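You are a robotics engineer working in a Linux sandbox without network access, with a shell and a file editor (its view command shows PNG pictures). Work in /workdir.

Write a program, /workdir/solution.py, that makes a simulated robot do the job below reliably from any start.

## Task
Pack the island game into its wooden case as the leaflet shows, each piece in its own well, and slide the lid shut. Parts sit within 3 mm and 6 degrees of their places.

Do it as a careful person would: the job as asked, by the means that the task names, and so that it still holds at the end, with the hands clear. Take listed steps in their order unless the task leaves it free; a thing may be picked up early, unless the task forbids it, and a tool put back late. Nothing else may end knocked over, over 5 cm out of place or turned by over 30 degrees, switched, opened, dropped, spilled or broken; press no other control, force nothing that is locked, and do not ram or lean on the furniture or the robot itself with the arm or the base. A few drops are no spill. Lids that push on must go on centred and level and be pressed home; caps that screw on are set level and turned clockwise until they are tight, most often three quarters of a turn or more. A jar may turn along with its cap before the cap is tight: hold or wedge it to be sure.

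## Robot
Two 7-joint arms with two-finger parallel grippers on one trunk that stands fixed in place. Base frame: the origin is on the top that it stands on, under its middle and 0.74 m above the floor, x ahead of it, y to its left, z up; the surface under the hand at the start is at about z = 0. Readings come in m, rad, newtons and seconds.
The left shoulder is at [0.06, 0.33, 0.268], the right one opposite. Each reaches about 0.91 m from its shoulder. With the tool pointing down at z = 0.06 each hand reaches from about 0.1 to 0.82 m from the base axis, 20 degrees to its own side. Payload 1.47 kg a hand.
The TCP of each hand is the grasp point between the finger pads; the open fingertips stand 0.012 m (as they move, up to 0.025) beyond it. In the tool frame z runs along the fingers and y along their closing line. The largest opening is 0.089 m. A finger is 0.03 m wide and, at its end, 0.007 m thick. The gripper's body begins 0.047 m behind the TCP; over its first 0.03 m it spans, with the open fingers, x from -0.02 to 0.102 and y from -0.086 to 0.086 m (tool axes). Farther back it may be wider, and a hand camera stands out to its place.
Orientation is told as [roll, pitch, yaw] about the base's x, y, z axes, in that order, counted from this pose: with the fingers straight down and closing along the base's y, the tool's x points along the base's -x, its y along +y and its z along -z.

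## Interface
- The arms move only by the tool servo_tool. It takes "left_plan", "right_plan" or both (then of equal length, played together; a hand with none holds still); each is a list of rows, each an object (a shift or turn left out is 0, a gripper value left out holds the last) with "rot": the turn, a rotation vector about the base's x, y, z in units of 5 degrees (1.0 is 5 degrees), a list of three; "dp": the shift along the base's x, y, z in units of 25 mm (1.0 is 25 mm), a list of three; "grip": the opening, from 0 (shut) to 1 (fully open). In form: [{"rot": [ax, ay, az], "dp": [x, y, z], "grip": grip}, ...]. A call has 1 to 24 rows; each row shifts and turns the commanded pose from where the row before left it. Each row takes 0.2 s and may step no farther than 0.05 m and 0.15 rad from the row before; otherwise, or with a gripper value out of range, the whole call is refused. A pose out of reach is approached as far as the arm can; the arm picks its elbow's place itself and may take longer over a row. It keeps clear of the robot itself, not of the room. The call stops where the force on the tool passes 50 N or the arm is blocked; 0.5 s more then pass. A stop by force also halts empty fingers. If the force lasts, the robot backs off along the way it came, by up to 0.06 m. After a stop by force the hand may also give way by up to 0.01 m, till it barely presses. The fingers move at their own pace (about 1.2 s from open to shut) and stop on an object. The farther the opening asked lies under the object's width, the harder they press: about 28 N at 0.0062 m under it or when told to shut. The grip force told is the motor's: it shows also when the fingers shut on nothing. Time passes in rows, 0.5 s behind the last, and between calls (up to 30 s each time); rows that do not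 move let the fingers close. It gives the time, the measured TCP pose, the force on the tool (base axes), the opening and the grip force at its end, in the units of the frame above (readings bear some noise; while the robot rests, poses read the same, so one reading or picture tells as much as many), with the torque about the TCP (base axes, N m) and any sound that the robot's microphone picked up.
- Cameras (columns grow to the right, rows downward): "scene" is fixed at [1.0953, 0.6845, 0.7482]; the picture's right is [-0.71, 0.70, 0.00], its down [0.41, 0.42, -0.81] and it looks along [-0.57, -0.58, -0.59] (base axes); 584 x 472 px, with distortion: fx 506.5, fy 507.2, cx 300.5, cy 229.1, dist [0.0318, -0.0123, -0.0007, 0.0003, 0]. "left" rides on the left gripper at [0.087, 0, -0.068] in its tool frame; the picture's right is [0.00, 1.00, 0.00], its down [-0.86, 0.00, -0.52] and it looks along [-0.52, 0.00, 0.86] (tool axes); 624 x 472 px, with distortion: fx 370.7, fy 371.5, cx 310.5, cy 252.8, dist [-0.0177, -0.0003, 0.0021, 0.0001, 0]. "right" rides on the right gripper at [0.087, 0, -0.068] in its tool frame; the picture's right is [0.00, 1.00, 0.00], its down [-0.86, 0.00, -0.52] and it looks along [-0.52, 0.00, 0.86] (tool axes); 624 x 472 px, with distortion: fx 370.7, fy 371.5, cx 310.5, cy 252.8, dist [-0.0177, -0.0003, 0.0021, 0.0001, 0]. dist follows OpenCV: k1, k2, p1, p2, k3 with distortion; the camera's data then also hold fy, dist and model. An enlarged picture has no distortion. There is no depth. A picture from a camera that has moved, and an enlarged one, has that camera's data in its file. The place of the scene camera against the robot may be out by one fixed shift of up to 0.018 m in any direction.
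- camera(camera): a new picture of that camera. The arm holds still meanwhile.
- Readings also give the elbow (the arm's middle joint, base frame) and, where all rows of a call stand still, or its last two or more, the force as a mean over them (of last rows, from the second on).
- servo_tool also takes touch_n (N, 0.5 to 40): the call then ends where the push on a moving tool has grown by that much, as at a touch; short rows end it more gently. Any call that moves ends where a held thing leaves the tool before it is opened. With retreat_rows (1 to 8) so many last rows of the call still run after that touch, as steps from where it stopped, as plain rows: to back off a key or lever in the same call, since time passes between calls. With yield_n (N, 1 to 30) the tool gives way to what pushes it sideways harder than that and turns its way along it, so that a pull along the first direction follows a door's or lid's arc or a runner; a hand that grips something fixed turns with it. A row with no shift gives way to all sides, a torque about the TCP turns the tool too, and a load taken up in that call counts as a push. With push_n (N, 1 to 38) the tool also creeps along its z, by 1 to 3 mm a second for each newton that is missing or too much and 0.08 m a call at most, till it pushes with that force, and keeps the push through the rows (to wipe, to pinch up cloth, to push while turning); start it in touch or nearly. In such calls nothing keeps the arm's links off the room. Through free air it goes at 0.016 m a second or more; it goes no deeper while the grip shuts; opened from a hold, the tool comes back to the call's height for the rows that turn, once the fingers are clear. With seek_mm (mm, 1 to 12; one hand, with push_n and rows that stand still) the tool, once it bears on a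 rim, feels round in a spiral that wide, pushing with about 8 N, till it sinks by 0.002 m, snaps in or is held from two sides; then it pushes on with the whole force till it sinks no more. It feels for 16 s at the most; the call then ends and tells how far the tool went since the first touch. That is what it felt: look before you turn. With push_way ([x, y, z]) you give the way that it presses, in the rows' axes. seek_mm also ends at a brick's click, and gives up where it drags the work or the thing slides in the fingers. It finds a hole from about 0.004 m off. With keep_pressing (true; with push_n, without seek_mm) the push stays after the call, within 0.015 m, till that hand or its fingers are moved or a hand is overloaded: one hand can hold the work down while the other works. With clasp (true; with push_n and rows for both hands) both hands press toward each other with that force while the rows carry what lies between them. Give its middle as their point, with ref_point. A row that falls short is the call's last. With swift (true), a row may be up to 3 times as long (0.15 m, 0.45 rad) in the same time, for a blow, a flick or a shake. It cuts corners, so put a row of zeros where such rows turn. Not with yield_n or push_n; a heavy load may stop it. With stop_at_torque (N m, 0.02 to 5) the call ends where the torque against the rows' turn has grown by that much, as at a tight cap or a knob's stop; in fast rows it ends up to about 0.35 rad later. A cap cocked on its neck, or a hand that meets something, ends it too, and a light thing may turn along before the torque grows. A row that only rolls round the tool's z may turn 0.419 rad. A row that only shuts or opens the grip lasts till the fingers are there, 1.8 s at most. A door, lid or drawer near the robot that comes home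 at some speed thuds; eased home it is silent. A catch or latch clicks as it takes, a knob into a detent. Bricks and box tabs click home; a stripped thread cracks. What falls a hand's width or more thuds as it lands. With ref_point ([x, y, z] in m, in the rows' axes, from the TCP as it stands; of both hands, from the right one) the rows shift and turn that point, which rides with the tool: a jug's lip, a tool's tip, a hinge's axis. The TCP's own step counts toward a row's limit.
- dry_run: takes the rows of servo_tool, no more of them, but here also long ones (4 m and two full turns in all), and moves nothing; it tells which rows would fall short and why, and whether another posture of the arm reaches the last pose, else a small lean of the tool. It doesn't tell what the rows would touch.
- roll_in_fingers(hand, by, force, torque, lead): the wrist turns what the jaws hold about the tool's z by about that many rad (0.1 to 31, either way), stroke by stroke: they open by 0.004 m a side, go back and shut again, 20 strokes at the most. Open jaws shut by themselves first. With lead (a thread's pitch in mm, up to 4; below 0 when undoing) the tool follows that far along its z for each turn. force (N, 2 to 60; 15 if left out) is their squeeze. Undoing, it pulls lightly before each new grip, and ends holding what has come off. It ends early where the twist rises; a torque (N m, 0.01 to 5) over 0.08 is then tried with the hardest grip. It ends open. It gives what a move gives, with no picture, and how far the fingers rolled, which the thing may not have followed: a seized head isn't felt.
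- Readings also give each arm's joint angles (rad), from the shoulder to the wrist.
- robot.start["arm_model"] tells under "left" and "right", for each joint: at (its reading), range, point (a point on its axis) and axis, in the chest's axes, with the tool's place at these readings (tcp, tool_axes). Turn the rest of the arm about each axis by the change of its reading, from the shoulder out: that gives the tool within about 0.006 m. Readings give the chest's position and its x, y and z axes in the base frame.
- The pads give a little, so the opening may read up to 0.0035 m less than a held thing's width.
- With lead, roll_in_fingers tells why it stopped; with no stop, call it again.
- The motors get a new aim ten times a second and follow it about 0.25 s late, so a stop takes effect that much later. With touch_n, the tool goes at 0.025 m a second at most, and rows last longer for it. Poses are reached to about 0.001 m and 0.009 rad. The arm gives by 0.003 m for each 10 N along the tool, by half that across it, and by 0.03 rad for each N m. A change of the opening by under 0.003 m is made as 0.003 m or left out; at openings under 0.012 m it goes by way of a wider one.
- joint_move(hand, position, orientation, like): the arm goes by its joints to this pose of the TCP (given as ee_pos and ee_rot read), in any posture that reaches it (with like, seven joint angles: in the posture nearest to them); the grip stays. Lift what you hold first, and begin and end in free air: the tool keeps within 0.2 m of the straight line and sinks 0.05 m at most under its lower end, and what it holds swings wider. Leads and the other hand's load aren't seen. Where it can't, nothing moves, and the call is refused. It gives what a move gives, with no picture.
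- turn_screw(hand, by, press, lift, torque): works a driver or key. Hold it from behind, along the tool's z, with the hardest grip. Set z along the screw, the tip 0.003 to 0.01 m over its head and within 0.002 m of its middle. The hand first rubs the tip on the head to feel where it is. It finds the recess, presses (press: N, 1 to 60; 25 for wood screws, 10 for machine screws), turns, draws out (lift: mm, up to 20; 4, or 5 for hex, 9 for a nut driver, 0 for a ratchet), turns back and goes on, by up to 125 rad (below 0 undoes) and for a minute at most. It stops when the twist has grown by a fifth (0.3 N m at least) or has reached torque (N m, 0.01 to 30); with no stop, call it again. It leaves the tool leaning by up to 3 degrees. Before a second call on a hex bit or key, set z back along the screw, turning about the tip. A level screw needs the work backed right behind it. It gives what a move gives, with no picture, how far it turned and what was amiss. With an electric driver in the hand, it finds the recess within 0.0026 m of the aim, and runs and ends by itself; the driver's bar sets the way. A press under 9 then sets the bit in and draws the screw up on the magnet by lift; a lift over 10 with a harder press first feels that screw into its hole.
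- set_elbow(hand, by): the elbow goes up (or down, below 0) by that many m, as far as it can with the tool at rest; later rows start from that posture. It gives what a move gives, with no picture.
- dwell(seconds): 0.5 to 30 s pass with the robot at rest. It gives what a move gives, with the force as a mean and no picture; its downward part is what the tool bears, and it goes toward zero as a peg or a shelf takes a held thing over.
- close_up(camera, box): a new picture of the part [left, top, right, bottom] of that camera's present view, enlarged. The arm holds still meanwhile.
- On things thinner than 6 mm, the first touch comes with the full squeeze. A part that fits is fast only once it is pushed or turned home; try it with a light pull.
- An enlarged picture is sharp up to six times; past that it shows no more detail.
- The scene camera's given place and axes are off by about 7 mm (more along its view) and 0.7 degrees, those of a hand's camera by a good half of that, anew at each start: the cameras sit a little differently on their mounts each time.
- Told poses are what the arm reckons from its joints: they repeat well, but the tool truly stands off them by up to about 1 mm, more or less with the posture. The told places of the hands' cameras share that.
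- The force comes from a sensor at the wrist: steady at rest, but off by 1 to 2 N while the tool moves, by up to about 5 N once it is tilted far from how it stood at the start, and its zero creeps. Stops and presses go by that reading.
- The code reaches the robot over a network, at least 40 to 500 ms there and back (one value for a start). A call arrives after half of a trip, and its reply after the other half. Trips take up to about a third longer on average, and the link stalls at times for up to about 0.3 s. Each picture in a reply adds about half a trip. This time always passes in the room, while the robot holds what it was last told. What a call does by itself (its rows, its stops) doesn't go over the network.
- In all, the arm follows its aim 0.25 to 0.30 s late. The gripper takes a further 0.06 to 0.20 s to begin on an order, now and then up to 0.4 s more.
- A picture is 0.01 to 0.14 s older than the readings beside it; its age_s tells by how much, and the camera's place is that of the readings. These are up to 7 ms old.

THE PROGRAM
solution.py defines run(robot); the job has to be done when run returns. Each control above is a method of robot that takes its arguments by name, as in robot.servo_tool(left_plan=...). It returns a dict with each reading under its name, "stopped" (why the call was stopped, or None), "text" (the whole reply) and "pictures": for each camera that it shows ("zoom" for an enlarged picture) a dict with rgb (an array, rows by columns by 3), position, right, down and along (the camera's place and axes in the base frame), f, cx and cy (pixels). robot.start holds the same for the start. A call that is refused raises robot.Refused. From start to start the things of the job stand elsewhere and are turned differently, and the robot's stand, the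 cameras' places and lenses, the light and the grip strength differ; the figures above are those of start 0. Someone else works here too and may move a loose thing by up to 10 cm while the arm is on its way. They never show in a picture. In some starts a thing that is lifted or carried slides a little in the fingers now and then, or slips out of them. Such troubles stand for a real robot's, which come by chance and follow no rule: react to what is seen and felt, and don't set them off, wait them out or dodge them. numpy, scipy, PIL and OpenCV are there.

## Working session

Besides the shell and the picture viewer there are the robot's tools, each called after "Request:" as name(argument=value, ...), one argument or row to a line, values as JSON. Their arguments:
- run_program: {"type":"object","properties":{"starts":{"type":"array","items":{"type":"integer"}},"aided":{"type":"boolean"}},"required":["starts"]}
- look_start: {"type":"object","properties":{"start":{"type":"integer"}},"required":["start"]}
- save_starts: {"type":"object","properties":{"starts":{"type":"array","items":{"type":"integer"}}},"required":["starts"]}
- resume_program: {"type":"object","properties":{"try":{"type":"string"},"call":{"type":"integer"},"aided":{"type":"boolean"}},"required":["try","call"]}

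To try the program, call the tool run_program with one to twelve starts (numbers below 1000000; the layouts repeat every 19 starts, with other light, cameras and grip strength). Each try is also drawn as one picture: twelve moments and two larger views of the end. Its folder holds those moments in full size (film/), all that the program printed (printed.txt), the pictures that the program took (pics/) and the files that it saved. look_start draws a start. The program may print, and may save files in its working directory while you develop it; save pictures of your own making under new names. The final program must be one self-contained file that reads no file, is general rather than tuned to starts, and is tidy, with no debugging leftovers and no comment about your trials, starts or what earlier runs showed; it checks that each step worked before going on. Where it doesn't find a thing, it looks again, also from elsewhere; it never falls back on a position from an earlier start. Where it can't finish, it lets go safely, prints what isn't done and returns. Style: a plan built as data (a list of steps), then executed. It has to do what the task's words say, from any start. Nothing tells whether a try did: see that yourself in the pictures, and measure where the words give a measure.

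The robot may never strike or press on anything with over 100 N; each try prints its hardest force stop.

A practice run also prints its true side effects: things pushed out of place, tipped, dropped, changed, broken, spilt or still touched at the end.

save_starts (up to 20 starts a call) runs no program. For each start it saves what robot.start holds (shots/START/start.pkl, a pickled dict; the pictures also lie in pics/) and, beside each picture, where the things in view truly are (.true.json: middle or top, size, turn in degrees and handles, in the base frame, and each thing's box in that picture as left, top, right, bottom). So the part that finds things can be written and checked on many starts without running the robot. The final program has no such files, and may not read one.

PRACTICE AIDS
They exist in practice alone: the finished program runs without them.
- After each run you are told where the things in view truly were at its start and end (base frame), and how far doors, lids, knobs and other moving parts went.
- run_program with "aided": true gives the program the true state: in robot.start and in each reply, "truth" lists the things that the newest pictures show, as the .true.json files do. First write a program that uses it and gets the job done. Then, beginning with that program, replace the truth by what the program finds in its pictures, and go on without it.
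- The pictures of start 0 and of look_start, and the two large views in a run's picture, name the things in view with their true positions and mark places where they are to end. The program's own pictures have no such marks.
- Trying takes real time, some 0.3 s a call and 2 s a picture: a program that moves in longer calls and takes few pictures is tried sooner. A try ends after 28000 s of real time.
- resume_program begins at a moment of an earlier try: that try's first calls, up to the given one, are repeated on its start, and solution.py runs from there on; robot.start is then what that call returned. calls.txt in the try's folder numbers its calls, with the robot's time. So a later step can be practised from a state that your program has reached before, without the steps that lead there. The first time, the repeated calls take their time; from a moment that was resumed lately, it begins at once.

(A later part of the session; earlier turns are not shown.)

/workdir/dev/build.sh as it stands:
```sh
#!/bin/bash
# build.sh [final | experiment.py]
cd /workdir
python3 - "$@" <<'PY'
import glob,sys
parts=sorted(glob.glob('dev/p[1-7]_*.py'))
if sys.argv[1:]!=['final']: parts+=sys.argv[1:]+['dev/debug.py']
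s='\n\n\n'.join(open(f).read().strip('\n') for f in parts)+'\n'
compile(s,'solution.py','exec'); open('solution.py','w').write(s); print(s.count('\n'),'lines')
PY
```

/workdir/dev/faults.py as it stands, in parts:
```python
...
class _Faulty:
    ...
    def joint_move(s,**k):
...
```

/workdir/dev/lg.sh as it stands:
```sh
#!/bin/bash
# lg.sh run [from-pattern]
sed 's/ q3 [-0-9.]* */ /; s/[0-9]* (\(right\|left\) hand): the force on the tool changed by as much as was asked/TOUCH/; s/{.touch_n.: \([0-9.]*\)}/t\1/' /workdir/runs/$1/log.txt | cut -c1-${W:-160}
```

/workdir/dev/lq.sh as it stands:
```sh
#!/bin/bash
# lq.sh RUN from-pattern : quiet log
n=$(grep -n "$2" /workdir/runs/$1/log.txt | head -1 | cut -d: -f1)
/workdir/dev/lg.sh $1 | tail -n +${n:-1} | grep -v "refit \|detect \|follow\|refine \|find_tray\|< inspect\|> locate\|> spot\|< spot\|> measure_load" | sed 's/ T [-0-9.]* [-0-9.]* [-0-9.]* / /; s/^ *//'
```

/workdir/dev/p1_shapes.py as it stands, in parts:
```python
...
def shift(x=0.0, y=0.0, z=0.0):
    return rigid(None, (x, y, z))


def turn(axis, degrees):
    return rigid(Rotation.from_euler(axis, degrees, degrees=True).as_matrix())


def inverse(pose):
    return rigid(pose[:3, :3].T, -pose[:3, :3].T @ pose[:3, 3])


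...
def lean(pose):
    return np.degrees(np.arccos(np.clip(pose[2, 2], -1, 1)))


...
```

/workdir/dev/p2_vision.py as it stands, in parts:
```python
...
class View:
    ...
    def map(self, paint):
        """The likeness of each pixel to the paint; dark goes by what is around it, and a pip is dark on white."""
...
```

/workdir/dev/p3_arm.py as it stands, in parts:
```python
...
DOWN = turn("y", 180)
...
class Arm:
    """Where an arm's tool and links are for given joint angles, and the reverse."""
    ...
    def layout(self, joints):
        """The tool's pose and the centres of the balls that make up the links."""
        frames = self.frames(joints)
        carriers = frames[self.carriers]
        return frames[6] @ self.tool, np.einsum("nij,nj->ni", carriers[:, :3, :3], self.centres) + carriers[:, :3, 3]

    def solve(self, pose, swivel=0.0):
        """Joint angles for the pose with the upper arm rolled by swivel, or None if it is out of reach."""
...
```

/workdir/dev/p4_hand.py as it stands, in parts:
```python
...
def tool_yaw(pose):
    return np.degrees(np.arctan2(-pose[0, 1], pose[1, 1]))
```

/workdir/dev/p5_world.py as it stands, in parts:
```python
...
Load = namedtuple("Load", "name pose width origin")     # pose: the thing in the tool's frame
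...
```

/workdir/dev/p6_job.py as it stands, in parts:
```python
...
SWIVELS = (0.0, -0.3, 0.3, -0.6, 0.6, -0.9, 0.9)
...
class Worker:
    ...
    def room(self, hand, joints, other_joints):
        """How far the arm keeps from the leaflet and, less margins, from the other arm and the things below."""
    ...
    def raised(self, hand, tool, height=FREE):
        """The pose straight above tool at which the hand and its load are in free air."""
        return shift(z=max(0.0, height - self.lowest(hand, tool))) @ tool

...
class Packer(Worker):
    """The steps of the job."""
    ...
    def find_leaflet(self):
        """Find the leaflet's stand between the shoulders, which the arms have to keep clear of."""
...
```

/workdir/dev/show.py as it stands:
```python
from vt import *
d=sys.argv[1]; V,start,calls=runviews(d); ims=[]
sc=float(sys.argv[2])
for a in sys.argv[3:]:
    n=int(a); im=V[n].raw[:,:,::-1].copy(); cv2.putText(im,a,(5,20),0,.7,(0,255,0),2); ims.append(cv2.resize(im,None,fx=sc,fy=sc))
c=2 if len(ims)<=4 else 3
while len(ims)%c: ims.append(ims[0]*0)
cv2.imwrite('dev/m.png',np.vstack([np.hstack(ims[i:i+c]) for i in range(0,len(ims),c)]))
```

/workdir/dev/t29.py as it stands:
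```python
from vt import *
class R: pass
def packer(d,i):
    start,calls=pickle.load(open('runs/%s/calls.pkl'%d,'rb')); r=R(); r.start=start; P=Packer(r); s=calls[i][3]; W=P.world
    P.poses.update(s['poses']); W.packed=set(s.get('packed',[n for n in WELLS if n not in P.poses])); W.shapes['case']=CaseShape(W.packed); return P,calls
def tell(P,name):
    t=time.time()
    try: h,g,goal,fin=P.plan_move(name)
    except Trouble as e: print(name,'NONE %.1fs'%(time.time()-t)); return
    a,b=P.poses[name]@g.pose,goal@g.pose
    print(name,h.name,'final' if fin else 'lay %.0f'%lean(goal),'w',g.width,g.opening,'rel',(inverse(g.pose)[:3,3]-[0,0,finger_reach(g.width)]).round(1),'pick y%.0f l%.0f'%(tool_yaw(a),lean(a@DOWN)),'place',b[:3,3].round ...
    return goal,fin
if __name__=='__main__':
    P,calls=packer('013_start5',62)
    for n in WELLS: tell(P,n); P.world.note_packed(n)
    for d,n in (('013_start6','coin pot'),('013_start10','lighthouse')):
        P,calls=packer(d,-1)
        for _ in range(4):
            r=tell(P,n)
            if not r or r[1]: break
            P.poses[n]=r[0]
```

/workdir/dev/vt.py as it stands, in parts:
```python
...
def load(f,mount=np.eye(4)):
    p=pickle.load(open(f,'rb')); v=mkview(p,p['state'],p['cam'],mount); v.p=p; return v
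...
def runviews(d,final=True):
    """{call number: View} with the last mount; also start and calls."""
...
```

```bash
cd /workdir && grep -n "> locate orange" runs/015_start18/log.txt | head -4; python3 dev/show.py runs/015_start18 0.7 $(grep "> locate orange" runs/015_start18/log.txt | sed -n 1,2p | grep -o "V[0-9]*" | tr -d V); n=$(grep -n "> locate orange" runs/015_start18/log.txt | sed -n 2p | cut -d: -f1); sed -n "$((n-14)),$((n+18))p" runs/015_start18/log.txt | grep -v "#" | cut -c1-190
```

```text
793:    > locate orange deck [V327 V329 V331] (531.9 -54.8 9.0 y0.0 l90.0)
812:    > locate orange deck [V335 V337 V339] (556.7 -203.5 14.0 y175.7 l90.0)
889:   > locate orange deck [V366 V368 V370] (545.0 -214.5 14.0 y-94.6 l90.0)
967:   > locate orange deck [V397 V399 V401] (545.2 -212.9 14.0 y-95.0 l90.0)
     refit orange deck [V327 V329 V331] (511.7 -27.0 42.0 y89.4 l0.0) 4.00 False => (509.4 -25.5 41.0 y90.1 l4.3) e0.56 p0.16 s0.93 m0.43
     refit orange deck [V327 V329 V331] (511.7 -27.0 42.0 y-90.6 l0.0) 4.00 False => (509.4 -25.5 41.0 y-89.9 l4.3) e0.56 p0.16 s0.93 m0.43
     refit orange deck [V327 V329 V331] (546.9 -25.9 29.0 y-89.5 l90.0) 4.00 False => (543.8 -23.7 28.9 y-89.9 l91.5) e0.61 p0.18 s0.73 m0.46
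     refit orange deck [V327 V329 V331] (546.9 -25.9 29.0 y90.5 l90.0) 4.00 False => (543.8 -23.7 28.9 y90.1 l91.5) e0.61 p0.18 s0.73 m0.46
     tumble => (526.9 -20.4 19.6 y-88.9 l35.5) e0.45 p0.62 s0.84 m0.51
     refit orange deck [V327 V329 V331] (526.9 -20.4 19.6 y-88.9 l35.5) 2.00 False => (525.8 -20.5 21.2 y-92.5 l37.0) e0.39 p0.49 s0.67 m0.42
    < locate False
   < inspect False
   detect orange deck V333 [(0.0 0.0 0.0 y0.0 l0.0) (0.0 0.0 0.0 y0.0 l90.0) (0.0 0.0 0.0 y0.0 l90.0) (0.0 0.0 0.0 y-180.0 l0.0)] => [(556.7 -203.5 14.0 y175.7 l90.0) e0.52 p0.62 s0.91 m0.56
   > inspect orange deck (556.7 -203.5 14.0 y175.7 l90.0)
    > locate orange deck [V335 V337 V339] (556.7 -203.5 14.0 y175.7 l90.0)
     detect orange deck V335 [(0.0 0.0 0.0 y0.0 l0.0) (0.0 0.0 0.0 y0.0 l90.0) (0.0 0.0 0.0 y0.0 l90.0) (0.0 0.0 0.0 y-180.0 l0.0)] => []
     detect orange deck V337 [(0.0 0.0 0.0 y0.0 l0.0) (0.0 0.0 0.0 y0.0 l90.0) (0.0 0.0 0.0 y0.0 l90.0) (0.0 0.0 0.0 y-180.0 l0.0)] => [(531.8 -201.8 14.0 y174.9 l90.0) e0.44 p0.76 s1.00 m0.
     detect orange deck V339 [(0.0 0.0 0.0 y0.0 l0.0) (0.0 0.0 0.0 y0.0 l90.0) (0.0 0.0 0.0 y0.0 l90.0) (0.0 0.0 0.0 y-180.0 l0.0)] => [(543.9 -215.3 14.0 y-94.4 l90.0) e0.88 p0.60 s1.00 m0.
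     refit orange deck [V335 V337 V339] (556.7 -203.5 14.0 y175.7 l90.0) 4.00 False => (556.5 -204.2 13.2 y175.6 l89.9) e0.39 p0.50 s0.97 m0.43
     refit orange deck [V335 V337 V339] (531.8 -201.8 14.0 y174.9 l90.0) 4.00 False => (532.7 -202.6 13.8 y176.1 l89.1) e0.40 p0.63 s1.00 m0.48
     refit orange deck [V335 V337 V339] (531.8 -197.6 14.0 y-4.3 l90.0) 4.00 False => (532.7 -202.6 13.8 y-3.9 l90.9) e0.42 p0.64 s1.00 m0.49
     refit orange deck [V335 V337 V339] (543.9 -215.3 14.0 y-94.4 l90.0) 4.00 False => (543.6 -215.4 13.4 y-94.1 l90.9) e0.86 p0.42 s1.00 m0.71
     refit orange deck [V335 V337 V339] (543.9 -215.3 14.0 y85.6 l90.0) 4.00 False => (543.6 -215.4 13.4 y85.9 l90.9) e0.86 p0.42 s1.00 m0.71
     tumble => (544.2 -203.5 11.6 y84.3 l90.0) e0.46 p0.55 s1.00 m0.49
     refit orange deck [V335 V337 V339] (543.6 -215.4 13.4 y-94.1 l90.9) 2.00 False => (543.6 -215.4 13.4 y-94.1 l90.9) e0.86 p0.42 s1.00 m0.71
    < locate True
   < inspect True
 > take_stock orange deck
  > survey left [coin pot second die lid]
   refit coin pot [V342] (630.9 351.6 21.5 y17.8 l0.0) 3.00 => (630.9 351.6 21.5 y16.7 l0.0) e0.97 p0.94 s1.00 m0.96
   refit second die [V342] (632.9 431.6 15.0 y-1.4 l0.0) 3.00 => (633.1 431.4 15.0 y-1.6 l0.0) e0.98 p1.00 s1.00 m0.99
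```

View /workdir/dev/m.png

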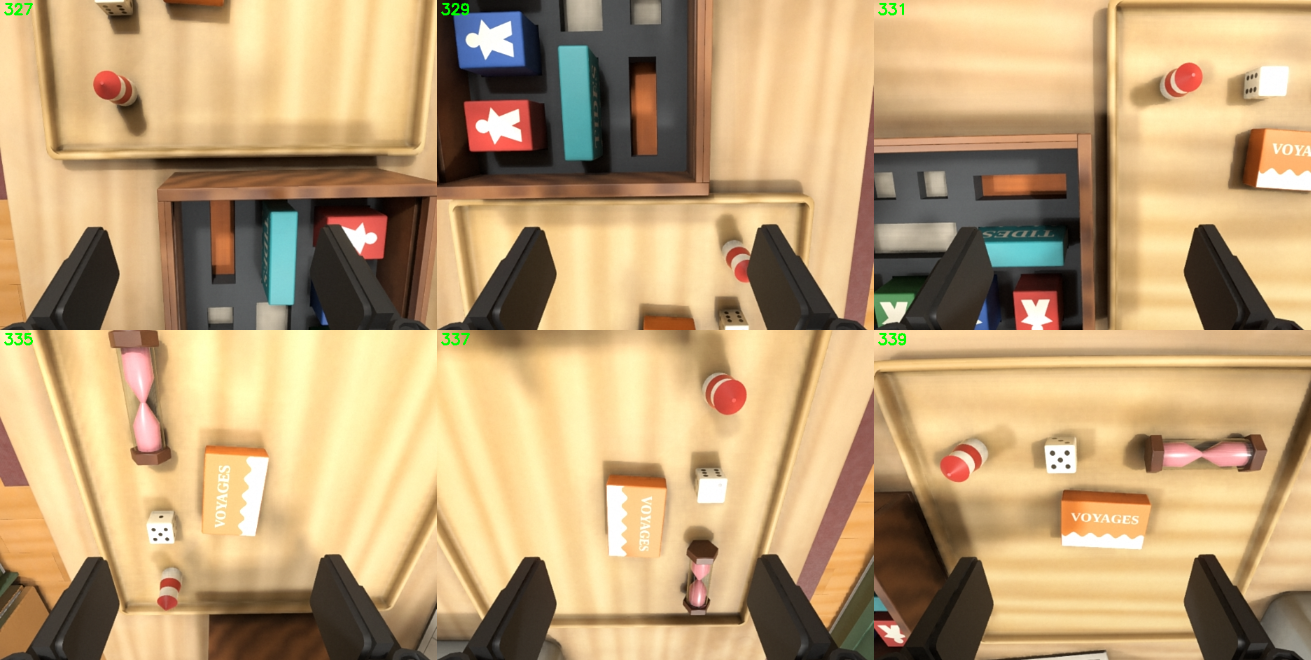

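```bash
cd /workdir && cat > dev/t33.py <<'E'
from t29 import *
big=[]
for d in sorted(glob.glob('runs/01[345]_*')):
    start,calls=pickle.load(open(d+'/calls.pkl','rb')); st=dict(start); A={h:Arm(start,h) for h in('left','right')}
    for i,(n,k,r,s) in enumerate(calls):
        if n=='joint_move':
            h=k['hand']; q0=np.array(st[h+'_joint angles']); q1=np.array(k['like']); dq=abs(q1-q0)
            T=np.array([A[h].layout(q)[0] for q in np.linspace(q0,q1,21)]); P=T[:,:3,3]
            sag=min(P[0,2],P[-1,2])-P[:,2].min(); dev=np.linalg.norm(P-np.linspace(P[0],P[-1],21),axis=1).max()
            if r is None or dq.max()>3.3 or sag>35 or dev>120: print(d[5:],i+1,'REF' if r is None else 'ok',q0.round(1),q1.round(1),'sag %.0f dev %.0f lean %.0f'%(sag,dev,max(lean(t@DOWN) for t in T)),r and 'err %.2f'%abs(np.array(r[h+'_joint angles'])-q1).max())
        if r: st.update(r)
P,calls=packer('015_start18',352)
print([ (i+1,c[0]) for i,c in enumerate(calls)][345:358])
E
python3 dev/t33.py;  dev/lq.sh 015_start18 "#345 " | head -30
```

```text
013_start12 281 ok [ 0.7  0.3 -0.   1.9 -0.1  1.   1.8] [-0.1 -0.2  0.   2.4 -0.   1.  -1.6] sag 0 dev 39 lean 6 err 0.03
013_start13 171 ok [ 0.1 -0.1  0.   2.4  0.7  0.9 -1.8] [-0.6 -0.2  0.9  2.3  0.2  1.   1.7] sag 0 dev 4 lean 29 err 0.07
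013_start13 240 ok [ 1.   0.9 -0.   1.   0.   1.2  2.5] [-0.3 -0.1  0.   2.1  0.   1.2 -0.3] sag 0 dev 150 lean 0 err 0.03
013_start2 35 ok [ 0.3  0.1  0.1  2.2 -0.1  0.7  0.5] [ 0.3  0.2  0.   2.2 -0.   0.7 -2.9] sag 0 dev 3 lean 11 err 0.05
013_start2 209 ok [ 0.9  0.7  0.   1.4 -0.   1.  -0.7] [-0.3 -0.1  0.   2.1 -0.   1.2 -0.3] sag 0 dev 120 lean 0 err 0.02
013_start2 276 ok [ 0.5  0.1  0.   2.1 -0.1  1.   1.7] [-0.1 -0.1  0.   2.3 -0.   1.  -1.7] sag 0 dev 24 lean 6 err 0.04
013_start7 331 ok [ 0.6  0.3  0.   1.8 -0.1  1.   1.8] [-0.  -0.5  0.   2.6 -0.   1.  -1.6] sag 0 dev 49 lean 6 err 0.03
013_start8 8 ok [ 0.7  0.6 -0.   1.2 -0.1  1.4  2.3] [ 0.7  0.6  0.   1.4  0.3  1.  -1.1] sag 4 dev 10 lean 21 err 0.02
013_start8 42 ok [ 0.6  1.  -0.   0.8  0.1  1.3  2.1] [ 0.5  0.8  0.   1.2  0.3  1.  -1.2] sag 1 dev 3 lean 14 err 0.02
013_start8 109 ok [ 0.4  0.2 -0.   2.  -0.1  0.8  0.5] [ 0.3  0.3  0.   2.1  0.   0.8 -2.9] sag 0 dev 4 lean 12 err 0.01
013_start8 325 ok [ 0.4  0.3  0.1  2.  -0.2  1.1 -1.2] [ 0.6  0.3  0.   1.9 -0.4  1.2  2.4] sag 1 dev 3 lean 30 err 0.03
013_start8 402 ok [ 0.6  0.1 -0.   2.  -0.1  1.   1.7] [-0.1 -0.2  0.   2.4 -0.   1.  -1.6] sag 0 dev 28 lean 6 err 0.03
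014_start14 49 ok [ 1.1  0.4 -0.6  2.   0.3  0.8  2.9] [ 0.5  0.3  0.   2.1 -0.   0.7 -2.7] sag 4 dev 12 lean 2 err 0.07
014_start15 47 ok [ 0.4  0.2  0.1  2.2 -0.   0.8 -2.7] [ 1.1  0.4 -0.6  2.   0.3  0.8  2.9] sag 5 dev 13 lean 2 err 0.04
014_start15 293 ok [ 0.7  0.2 -0.   1.9 -0.1  1.   1.7] [-0.  -0.2  0.   2.3 -0.   1.  -1.6] sag 0 dev 30 lean 6 err 0.03
014_start6 308 ok [ 0.7  0.2 -0.   1.9 -0.1  1.   1.7] [-0.2 -0.2  0.   2.4 -0.   1.  -1.7] sag 0 dev 43 lean 6 err 0.06
015_start16 100 REF [ 0.4 -0.5 -0.4  2.9 -1.   0.2 -2.2] [ 0.5  0.9 -0.6  1.4  0.3  2.   2.9] sag 0 dev 153 lean 60 None
015_start16 108 ok [ 0.4 -0.3 -0.6  2.9 -1.5  0.1 -1.9] [ 0.6  0.3  0.   1.9 -0.2  0.8  0.7] sag 0 dev 121 lean 33 err 0.04
015_start16 157 REF [ 0.6 -0.5 -0.6  2.9 -1.2  0.2 -2.2] [ 0.6  0.2  0.   2.5 -1.2  1.2  2.6] sag 3 dev 36 lean 60 None
015_start18 44 ok [ 0.4  0.3 -0.   2.1  0.   0.7  2.9] [ 0.4  0.2  0.   2.2 -0.   0.7 -2.9] sag 0 dev 0 lean 0 err 0.02
015_start18 139 REF [ 0.3 -0.   0.   2.5  0.8  0.7  1.2] [ 0.1 -0.2 -0.3  2.9  2.1  0.7 -2.8] sag 0 dev 18 lean 60 None
015_start18 172 REF [ 0.3 -0.   0.   2.5  0.8  0.7  1.2] [ 0.1 -0.1 -0.3  2.8  2.2  0.7 -2.8] sag 0 dev 21 lean 60 None
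015_start18 328 ok [ 0.7  0.6 -0.   1.6 -0.3  1.3  2.4] [ 0.4  0.3  0.   2.1  0.5  0.7 -1.6] sag 10 dev 25 lean 21 err 0.03
[(346, 'joint_move'), (347, 'servo_tool'), (348, 'camera'), (349, 'servo_tool'), (350, 'servo_tool'), (351, 'servo_tool'), (352, 'camera'), (353, 'servo_tool'), (354, 'servo_tool'), (355, 'joint_move'), (356, 'camera'), (357, 'servo_tool'), (358, 'servo_tool')]
> find_leaflet 
#1 t3 l j (480.3 450.8 260.5 y-179.8 l0.2) F 0.0 -0.2 0.0 g88.8/0 
#2 t8 r j (489.2 0.1 384.0 y179.9 l13.8) F -0.1 -0.2 0.1 g88.8/0 
> find_case 
#4 t13 r j (491.2 0.0 239.8 y180.0 l19.0) F 0.4 0.2 0.1 g88.8/0 
> calibrate right
#6 t18 r j (535.5 21.1 195.6 y89.9 l5.3) F 0.0 0.0 0.1 g88.8/0 
#8 t23 r j (535.1 156.6 195.5 y-89.9 l5.0) F 0.2 0.1 0.0 g88.8/0 
#10 t27 r j (542.7 19.0 133.2 y-179.9 l5.3) F -0.1 0.3 0.0 g88.8/0 
#12 t30 r j (542.8 158.8 132.9 y-179.8 l5.2) F 0.6 0.4 -0.2 g88.8/0 
solve_mount => (array([ 1.6 , -0.11, -1.54,  0.16,  0.07,  0.67]), '[(537.5 86.0 0.0 y-34.6 l0.0) 0.27]')
> find_leaflet 
#14 t33 r j (488.3 -0.3 384.3 y179.9 l13.3) F 0.3 0.3 0.3 g88.8/0 
> survey right [red box blue box green box yellow box]
#16 t38 r j (497.9 -234.0 327.9 y179.9 l21.1) F 0.1 0.5 0.2 g88.8/0 
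#18 t68 r j (629.9 -216.6 222.7 y179.8 l4.8) F -0.4 0.4 0.1 g88.8/0 
> calibrate left
#20 t72 r j (480.3 -449.5 259.9 y180.0 l0.3) F 0.1 0.0 0.3 g88.8/0 
#21 t75 l j (537.8 19.5 196.7 y89.9 l5.1) F 0.1 -0.2 0.3 g88.8/0 
#23 t81 l j (537.4 154.0 196.9 y-90.1 l5.0) F 0.4 -0.3 0.1 g88.8/0 
#25 t84 l j (545.0 16.0 134.4 y-180.0 l5.1) F 0.0 -0.1 0.1 g88.8/0 
#27 t88 l j (545.5 155.0 134.5 y180.0 l5.2) F 0.2 0.0 0.2 g88.8/0 
solve_mount => (array([ 1.7 ,  1.57, -0.84, -0.03, -0.01, -0.04]), '[(536.6 85.6 0.0 y-34.6 l0.0) 0.30]')
> survey left [lid coin pot second die]
#29 t90 l j (497.9 405.2 328.7 y-180.0 l21.2) F -0.1 -0.1 -0.1 g88.8/0 
> arrange_case 
> glance case
#31 t97 l j (560.3 83.8 179.0 y-179.9 l11.3) F -0.2 0.2 0.1 g88.8/0 
< glance True
> carry case [[(0.0 81.0 52.8 y-0.0 l0.0) 8 20] [(0.0 81.0 52.8 y180.0 l0.0) 8 20] [(-0.0 -81.0 52.8 y180.0 l0.0) 8 20] [(-0.0 -81.0 52.8 y-0.0 l0.0) 8 20]] [l
```

```bash
cd /workdir && cat > dev/e20.py <<'E'
def experiment(robot):
    P=Packer(robot); _PK[0]=P; P.find_leaflet(); h=P.right
    def jm(q,dz=0):
        T=shift(z=dz)@h.arm.layout(q)[0]
        o=Rotation.from_matrix((T@DOWN)[:3,:3]).as_euler('xyz')
        try: h.readings.update(robot.joint_move(hand='right',position=(T[:3,3]/1000).tolist(),orientation=o.tolist(),like=list(map(float,q)))); h.aim=h.pose; return True
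        except robot.Refused: return False
    for a,b in (([.3,0,0,2.5,.8,.7,1.2],[.1,-.1,-.3,2.8,2.2,.7,-2.8]),([.55,-.48,-.6,2.85,-1.16,.24,-2.15],[.64,.16,0,2.47,-1.2,1.17,2.58])):
        a,b=np.array(a),np.array(b)
        for dz in (20,120):
            print('== dz',dz); jm((a+h.joints)/2,120); jm(a,dz)
            if not jm(b,dz):
                for q in np.linspace(a,b,5)[1:]: jm(q,dz)
            for q in np.linspace(b,a,5)[1:]: jm(q,120)
E
dev/build.sh dev/e20.py
```

```text
2045 lines
```

Request:
run_program(
  starts=[18],
  aided=true,
)

```text
start 18: the program ran to its end; ended at 84 s after 31 calls; force stops 0; side effects: none; picture: runs/016_start18/film.png
truly, at the start (base frame, m): game case middle [0.537, 0.086, 0.032], turned -35.0 degrees; player box middle [0.43, -0.185, 0.023], turned 90.0 degrees; player box middle [0.43, -0.315, 0.023], turned 90.0 degrees; player box middle [0.43, -0.12, 0.023], turned 90.0 degrees; player box middle [0.43, -0.25, 0.023], turned 90.0 degrees; card deck middle [0.515, -0.16, 0.027], turned 90.0 degrees; card deck middle [0.515, -0.275, 0.027], turned 90.0 degrees; sand timer middle [0.6, -0.283, 0.017], turned -180.0 degrees; game die middle [0.6, -0.185, 0.015], turned 90.0 degrees; game die middle [0.633, 0.432, 0.015], turned 89.0 degrees; coin pot middle [0.631, 0.352, 0.022], turned 89.0 degrees; lighthouse pawn middle [0.6, -0.12, 0.026], turned 90.0 degrees; sliding lid middle [0.475, 0.529, 0.028], turned -12.0 degrees; island game leaflet middle [0.207, -0.027, 0.133], turned 98.0 degrees; island game tray middle [0.515, -0.215, 0.008], turned 90.0 degrees; island game tray middle [0.533, 0.435, 0.009], turned 89.0 degrees
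truly, at the end (base frame, m): game case middle [0.537, 0.086, 0.032], turned -35.0 degrees; player box middle [0.43, -0.185, 0.023], turned 90.0 degrees; player box middle [0.43, -0.315, 0.023], turned 90.0 degrees; player box middle [0.43, -0.12, 0.023], turned 90.0 degrees; player box middle [0.43, -0.25, 0.023], turned 90.0 degrees; card deck middle [0.515, -0.16, 0.027], turned 90.0 degrees; card deck middle [0.515, -0.275, 0.027], turned 90.0 degrees; sand timer middle [0.6, -0.283, 0.017], turned -180.0 degrees; game die middle [0.6, -0.185, 0.015], turned 90.0 degrees; game die middle [0.633, 0.432, 0.015], turned 89.0 degrees; coin pot middle [0.631, 0.352, 0.022], turned 89.0 degrees; lighthouse pawn middle [0.6, -0.12, 0.026], turned 90.0 degrees; sliding lid middle [0.475, 0.529, 0.028], turned -12.0 degrees; island game tray middle [0.533, 0.435, 0.009], turned 89.0 degrees; island game tray middle [0.515, -0.215, 0.008], turned 90.0 degrees; green shorts middle [0.286, -0.512, 0.036], its own corners (two of the hem, then the upper outer ends) [[0.246, -0.56, 0.005], [0.356, -0.541, 0.005], [0.373, -0.563, 0.03], [0.243, -0.603, 0.009]], the middle of its top edge [0.371, -0.52, 0.049], 19% lying open
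 cpu 1
```

```bash
cd /workdir && cut -c1-150 runs/016_start18/log.txt | sed 's/ T [-0-9.]* [-0-9.]* [-0-9.]* / /'
```

```text
> find_leaflet 
 #1 t3 l j (480.6 450.4 260.2 y-179.8 l0.2) F -0.1 -0.3 0.1 g88.8/0 q3 -0.00  
 #2 t8 r j (488.6 0.0 383.6 y-180.0 l13.8) F 0.1 0.1 -0.1 g88.8/0 q3 -0.00  
== dz 20
#4 t11 r j (494.3 -12.1 375.7 y143.0 l26.6) F 0.3 0.3 0.3 g88.8/0 q3 0.15  
#5 t13 r j (426.0 -141.8 120.8 y92.1 l28.2) F 0.0 0.2 0.2 g88.8/0 q3 0.06  
#6 t19 r j (463.4 -323.2 120.1 y-151.2 l59.0) F 0.2 0.2 -0.3 g88.8/0 q3 -0.18  
#7 t22 r j (463.5 -259.6 223.8 y-162.4 l54.4) F 0.0 0.1 -0.1 g88.8/0 q3 0.29  
#8 t24 r j (451.6 -208.6 223.3 y153.7 l47.6) F 0.2 0.3 0.2 g88.8/0 q3 0.21  
#9 t26 r j (436.6 -170.0 221.3 y116.8 l38.6) F 0.2 0.2 0.5 g88.8/0 q3 0.19  
#10 t28 r j (426.3 -140.9 220.3 y92.4 l28.1) F 0.1 0.2 0.0 g88.8/0 q3 -0.07  
== dz 120
#11 t29 r j (431.3 -136.3 281.3 y92.7 l29.0) F -0.1 -0.3 -0.1 g88.8/0 q3 -0.17  
#12 t30 r j (425.8 -141.1 220.6 y92.2 l28.1) F 0.1 0.4 0.5 g88.8/0 q3 -0.09  
#13 t35 r j (463.5 -323.1 219.9 y-151.1 l59.0) F 0.0 0.2 0.4 g88.8/0 q3 -0.49  
#14 t37 r j (463.4 -260.2 223.2 y-162.4 l54.6) F 0.0 -0.1 0.4 g88.8/0 q3 0.29  
#15 t39 r j (452.1 -208.8 223.2 y154.1 l47.7) F 0.1 0.1 0.2 g88.8/0 q3 0.20  
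#16 t41 r j (436.7 -169.9 221.1 y116.7 l38.7) F -0.1 0.1 0.2 g88.8/0 q3 0.19  
#17 t44 r j (426.0 -141.4 220.7 y92.0 l28.0) F 0.1 0.3 -0.1 g88.8/0 q3 -0.07  
== dz 20
#18 t47 r j (457.7 -294.5 299.7 y-143.1 l15.7) F -0.2 0.3 0.1 g88.8/0 q3 -0.04  
#19 t50 r j (442.2 -284.8 179.1 y0.9 l33.4) F 0.1 0.2 -0.4 g88.8/0 q3 -0.59  
#20 t56 r j (453.0 -267.0 128.4 y120.3 l59.5) F 0.2 -0.1 0.0 g88.8/0 q3 -0.04  
#21 t59 r j (453.9 -291.6 230.8 y168.3 l48.7) F 0.1 0.2 -0.1 g88.8/0 q3 -0.18  
#22 t61 r j (450.9 -301.6 237.7 y-115.7 l38.1) F 0.2 0.2 0.1 g88.8/0 q3 -0.31  
#23 t64 r j (446.1 -297.6 251.6 y-56.1 l31.3) F 0.1 -0.1 0.2 g88.8/0 q3 -0.33  
#24 t66 r j (441.9 -285.1 278.8 y0.9 l33.5) F -0.3 0.6 0.0 g88.8/0 q3 -0.47  
== dz 120
#25 t67 r j (456.0 -290.1 342.0 y-0.6 l34.7) F 0.2 0.4 -0.1 g88.8/0 q3 -0.39  
#26 t68 r j (441.5 -284.9 279.2 y0.7 l33.4) F 0.0 0.0 0.1 g88.8/0 q3 -0.46  
#27 t75 r j (452.1 -267.2 228.0 y120.4 l60.0) F 0.1 0.0 0.0 g88.8/0 q3 0.01  
#28 t77 r j (454.0 -291.2 231.3 y168.3 l48.8) F 0.0 0.3 0.1 g88.8/0 q3 -0.19  
#29 t80 r j (451.0 -301.4 237.6 y-115.8 l38.1) F 0.2 0.1 0.0 g88.8/0 q3 -0.32  
#30 t82 r j (445.8 -297.6 252.1 y-55.9 l31.3) F -0.1 0.1 0.3 g88.8/0 q3 -0.33  
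#31 t84 r j (441.6 -284.3 279.7 y0.7 l33.6) F -0.3 0.3 -0.1 g88.8/0 q3 -0.47  
```

```bash
cd /workdir && cat > dev/t34.py <<'E'
from t29 import *
V,start,calls=runviews('runs/015_start18')
P,_=packer('015_start18',354); W=P.world; h=P.right; h.readings.update(calls[353][2])
L=Load(*calls[354][3]['hands']['right'][2]); goal=shift(486,-206,27)@turn('z',-60); T=goal@inverse(L.pose); h.load=L
print(h.joints, tool_yaw(T), lean(T@DOWN))
for s in SWIVELS:
    qs=[h.arm.solve(t,s) for t in (P.raised(h,T),T)]
    print(s,[q is not None and (q.round(2),round(P.room(h,q,P.left.joints))) for q in qs], qs[0] is not None and [round(P.room(h,q,P.left.joints)) for q in np.linspace(h.joints,qs[0],9)])
print()
for x,y in ((440,-160),(520,-160),(600,-160),(440,-280),(520,-280),(600,-280),(520,-400),(630,0)):
  for tilt in (-30,45,60):
    row=''
    for yaw in range(0,360,15):
        T=shift(x,y,35)@turn('z',yaw)@turn('y',tilt)@DOWN; best=-1
        for s in SWIVELS:
            qs=[h.arm.solve(t,s) for t in (shift(z=80)@T,T)]
            if all(q is not None for q in qs) and np.ptp(qs,axis=0).max()<2:
                r=min(P.room(h,q,P.left.joints) for q in qs); m=min(min(((q-h.arm.limits.T)*[[1],[-1]]).min(),q[5]-.1,q[3]-.57) for q in qs)
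                best=max(best,(r>5)+(r>20 and m>.25)-1)
        row+='.o#'[best+1]
    print(x,y,'%3d'%tilt,row)
E
python3 dev/t34.py
```

```text
[ 0.175  0.675 -0.009  1.44   0.124  1.538  0.204] -150.0 59.999999999999986
0.0 [(array([ 0.18, -0.07,  0.  ,  2.75,  2.62,  0.63, -2.88]), 38), False] [51, 59, 64, 70, 74, 76, 78, 75, 38]
-0.3 [(array([ 0.47, -0.07, -0.3 ,  2.75,  2.62,  0.62, -2.91]), 40), False] [51, 62, 70, 78, 85, 90, 91, 77, 40]
0.3 [(array([-0.12, -0.07,  0.3 ,  2.75,  2.61,  0.64, -2.86]), 36), False] [51, 56, 59, 62, 62, 62, 60, 57, 36]
-0.6 [(array([ 0.58,  0.53, -0.6 ,  2.84, -0.57, -1.32,  0.19]), 33), (array([ 0.79,  0.26, -0.6 ,  2.74,  2.7 ,  0.93, -2.9 ]), 6)] [51, 56, 61, 66, 71, 53, 39, 33, 33]
0.6 [(array([-0.41, -0.09,  0.6 ,  2.76,  2.6 ,  0.65, -2.83]), 31), False] [51, 54, 54, 54, 51, 48, 42, 37, 31]
-0.9 [(array([ 0.88,  0.71, -0.9 ,  2.81, -0.59, -1.44,  0.42]), 37), False] [51, 57, 62, 69, 54, 37, 30, 30, 37]
0.9 [(array([-0.7 , -0.12,  0.9 ,  2.76,  2.59,  0.67, -2.78]), 14), (array([-0.87,  0.39,  0.9 ,  2.69,  2.73,  0.73,  2.91]), 8)] [51, 51, 50, 46, 41, 34, 26, 19, 14]

440 -160 -30 oooooooooooooooooooooooo
440 -160  45 oooooooooooo...ooooooooo
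440 -160  60 oooooooooo......oooooooo
520 -160 -30 oooooooooooooooooooooooo
520 -160  45 oooooooooooooooooooooooo
520 -160  60 ....oooooooo..ooooooooo.
600 -160 -30 oooooooooooooooooooooooo
600 -160  45 .....ooooooooooooooooo..
600 -160  60 ......ooooooo.ooooooo...
440 -280 -30 .ooooooooooooooooooooooo
440 -280  45 ooooooooooo..ooooooooooo
440 -280  60 ooooooooo.....oooooooooo
520 -280 -30 oooooooooooooooooooooooo
520 -280  45 oooooooooooooooooooooooo
520 -280  60 ..ooooooooo...oooooooo..
600 -280 -30 oooooooooooooooooooooooo
600 -280  45 ...ooooooooooooooooooo..
600 -280  60 .....ooooooo.oooooooo...
520 -400 -30 oooooooooooooooooooooooo
520 -400  45 oooooooooooooooooooooooo
520 -400  60 ..ooooooooo..ooooooooo..
630 0 -30 oooooooooo.........ooooo
630 0  45 ........ooooooooooooo...
630 0  60 ........oooooooooooo....
```

```bash
cd /workdir && sed -i 's/best=max(best,(r>5)+(r>20 and m>.25)-1)/best=max(best,int(r>5)+int(r>15 and m>.25)-1)/; s/q\[5\]-.1,q\[3\]-.57/q[5]-.15,q[3]-.57,2.4-abs(q[4])/' dev/t34.py; python3 dev/t34.py | tail -24
```

```text
440 -160 -30 ooooo##################o
440 -160  45 #o#########o...o########
440 -160  60 #o#######o......########
520 -160 -30 oooo####################
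520 -160  45 oo##########oooo########
520 -160  60 ....o#######..oo######o.
600 -160 -30 ooo#####################
600 -160  45 .....#######ooo#######..
600 -160  60 ......######o.oo####o...
440 -280 -30 .ooo##################oo
440 -280  45 o#########o..oo#########
440 -280  60 o########.....ooo######o
520 -280 -30 ooo###################oo
520 -280  45 o##########oooo#########
520 -280  60 ..o########...o######o..
600 -280 -30 oo#####################o
600 -280  45 ...o#######ooo#######o..
600 -280  60 .....######o.oo#####o...
520 -400 -30 oo###################ooo
520 -400  45 ##########oooo########oo
520 -400  60 ..o#######o..o######oo..
630 0 -30 ##########.........#####
630 0  45 ........#####oo######...
630 0  60 ........o####ooo####....
```

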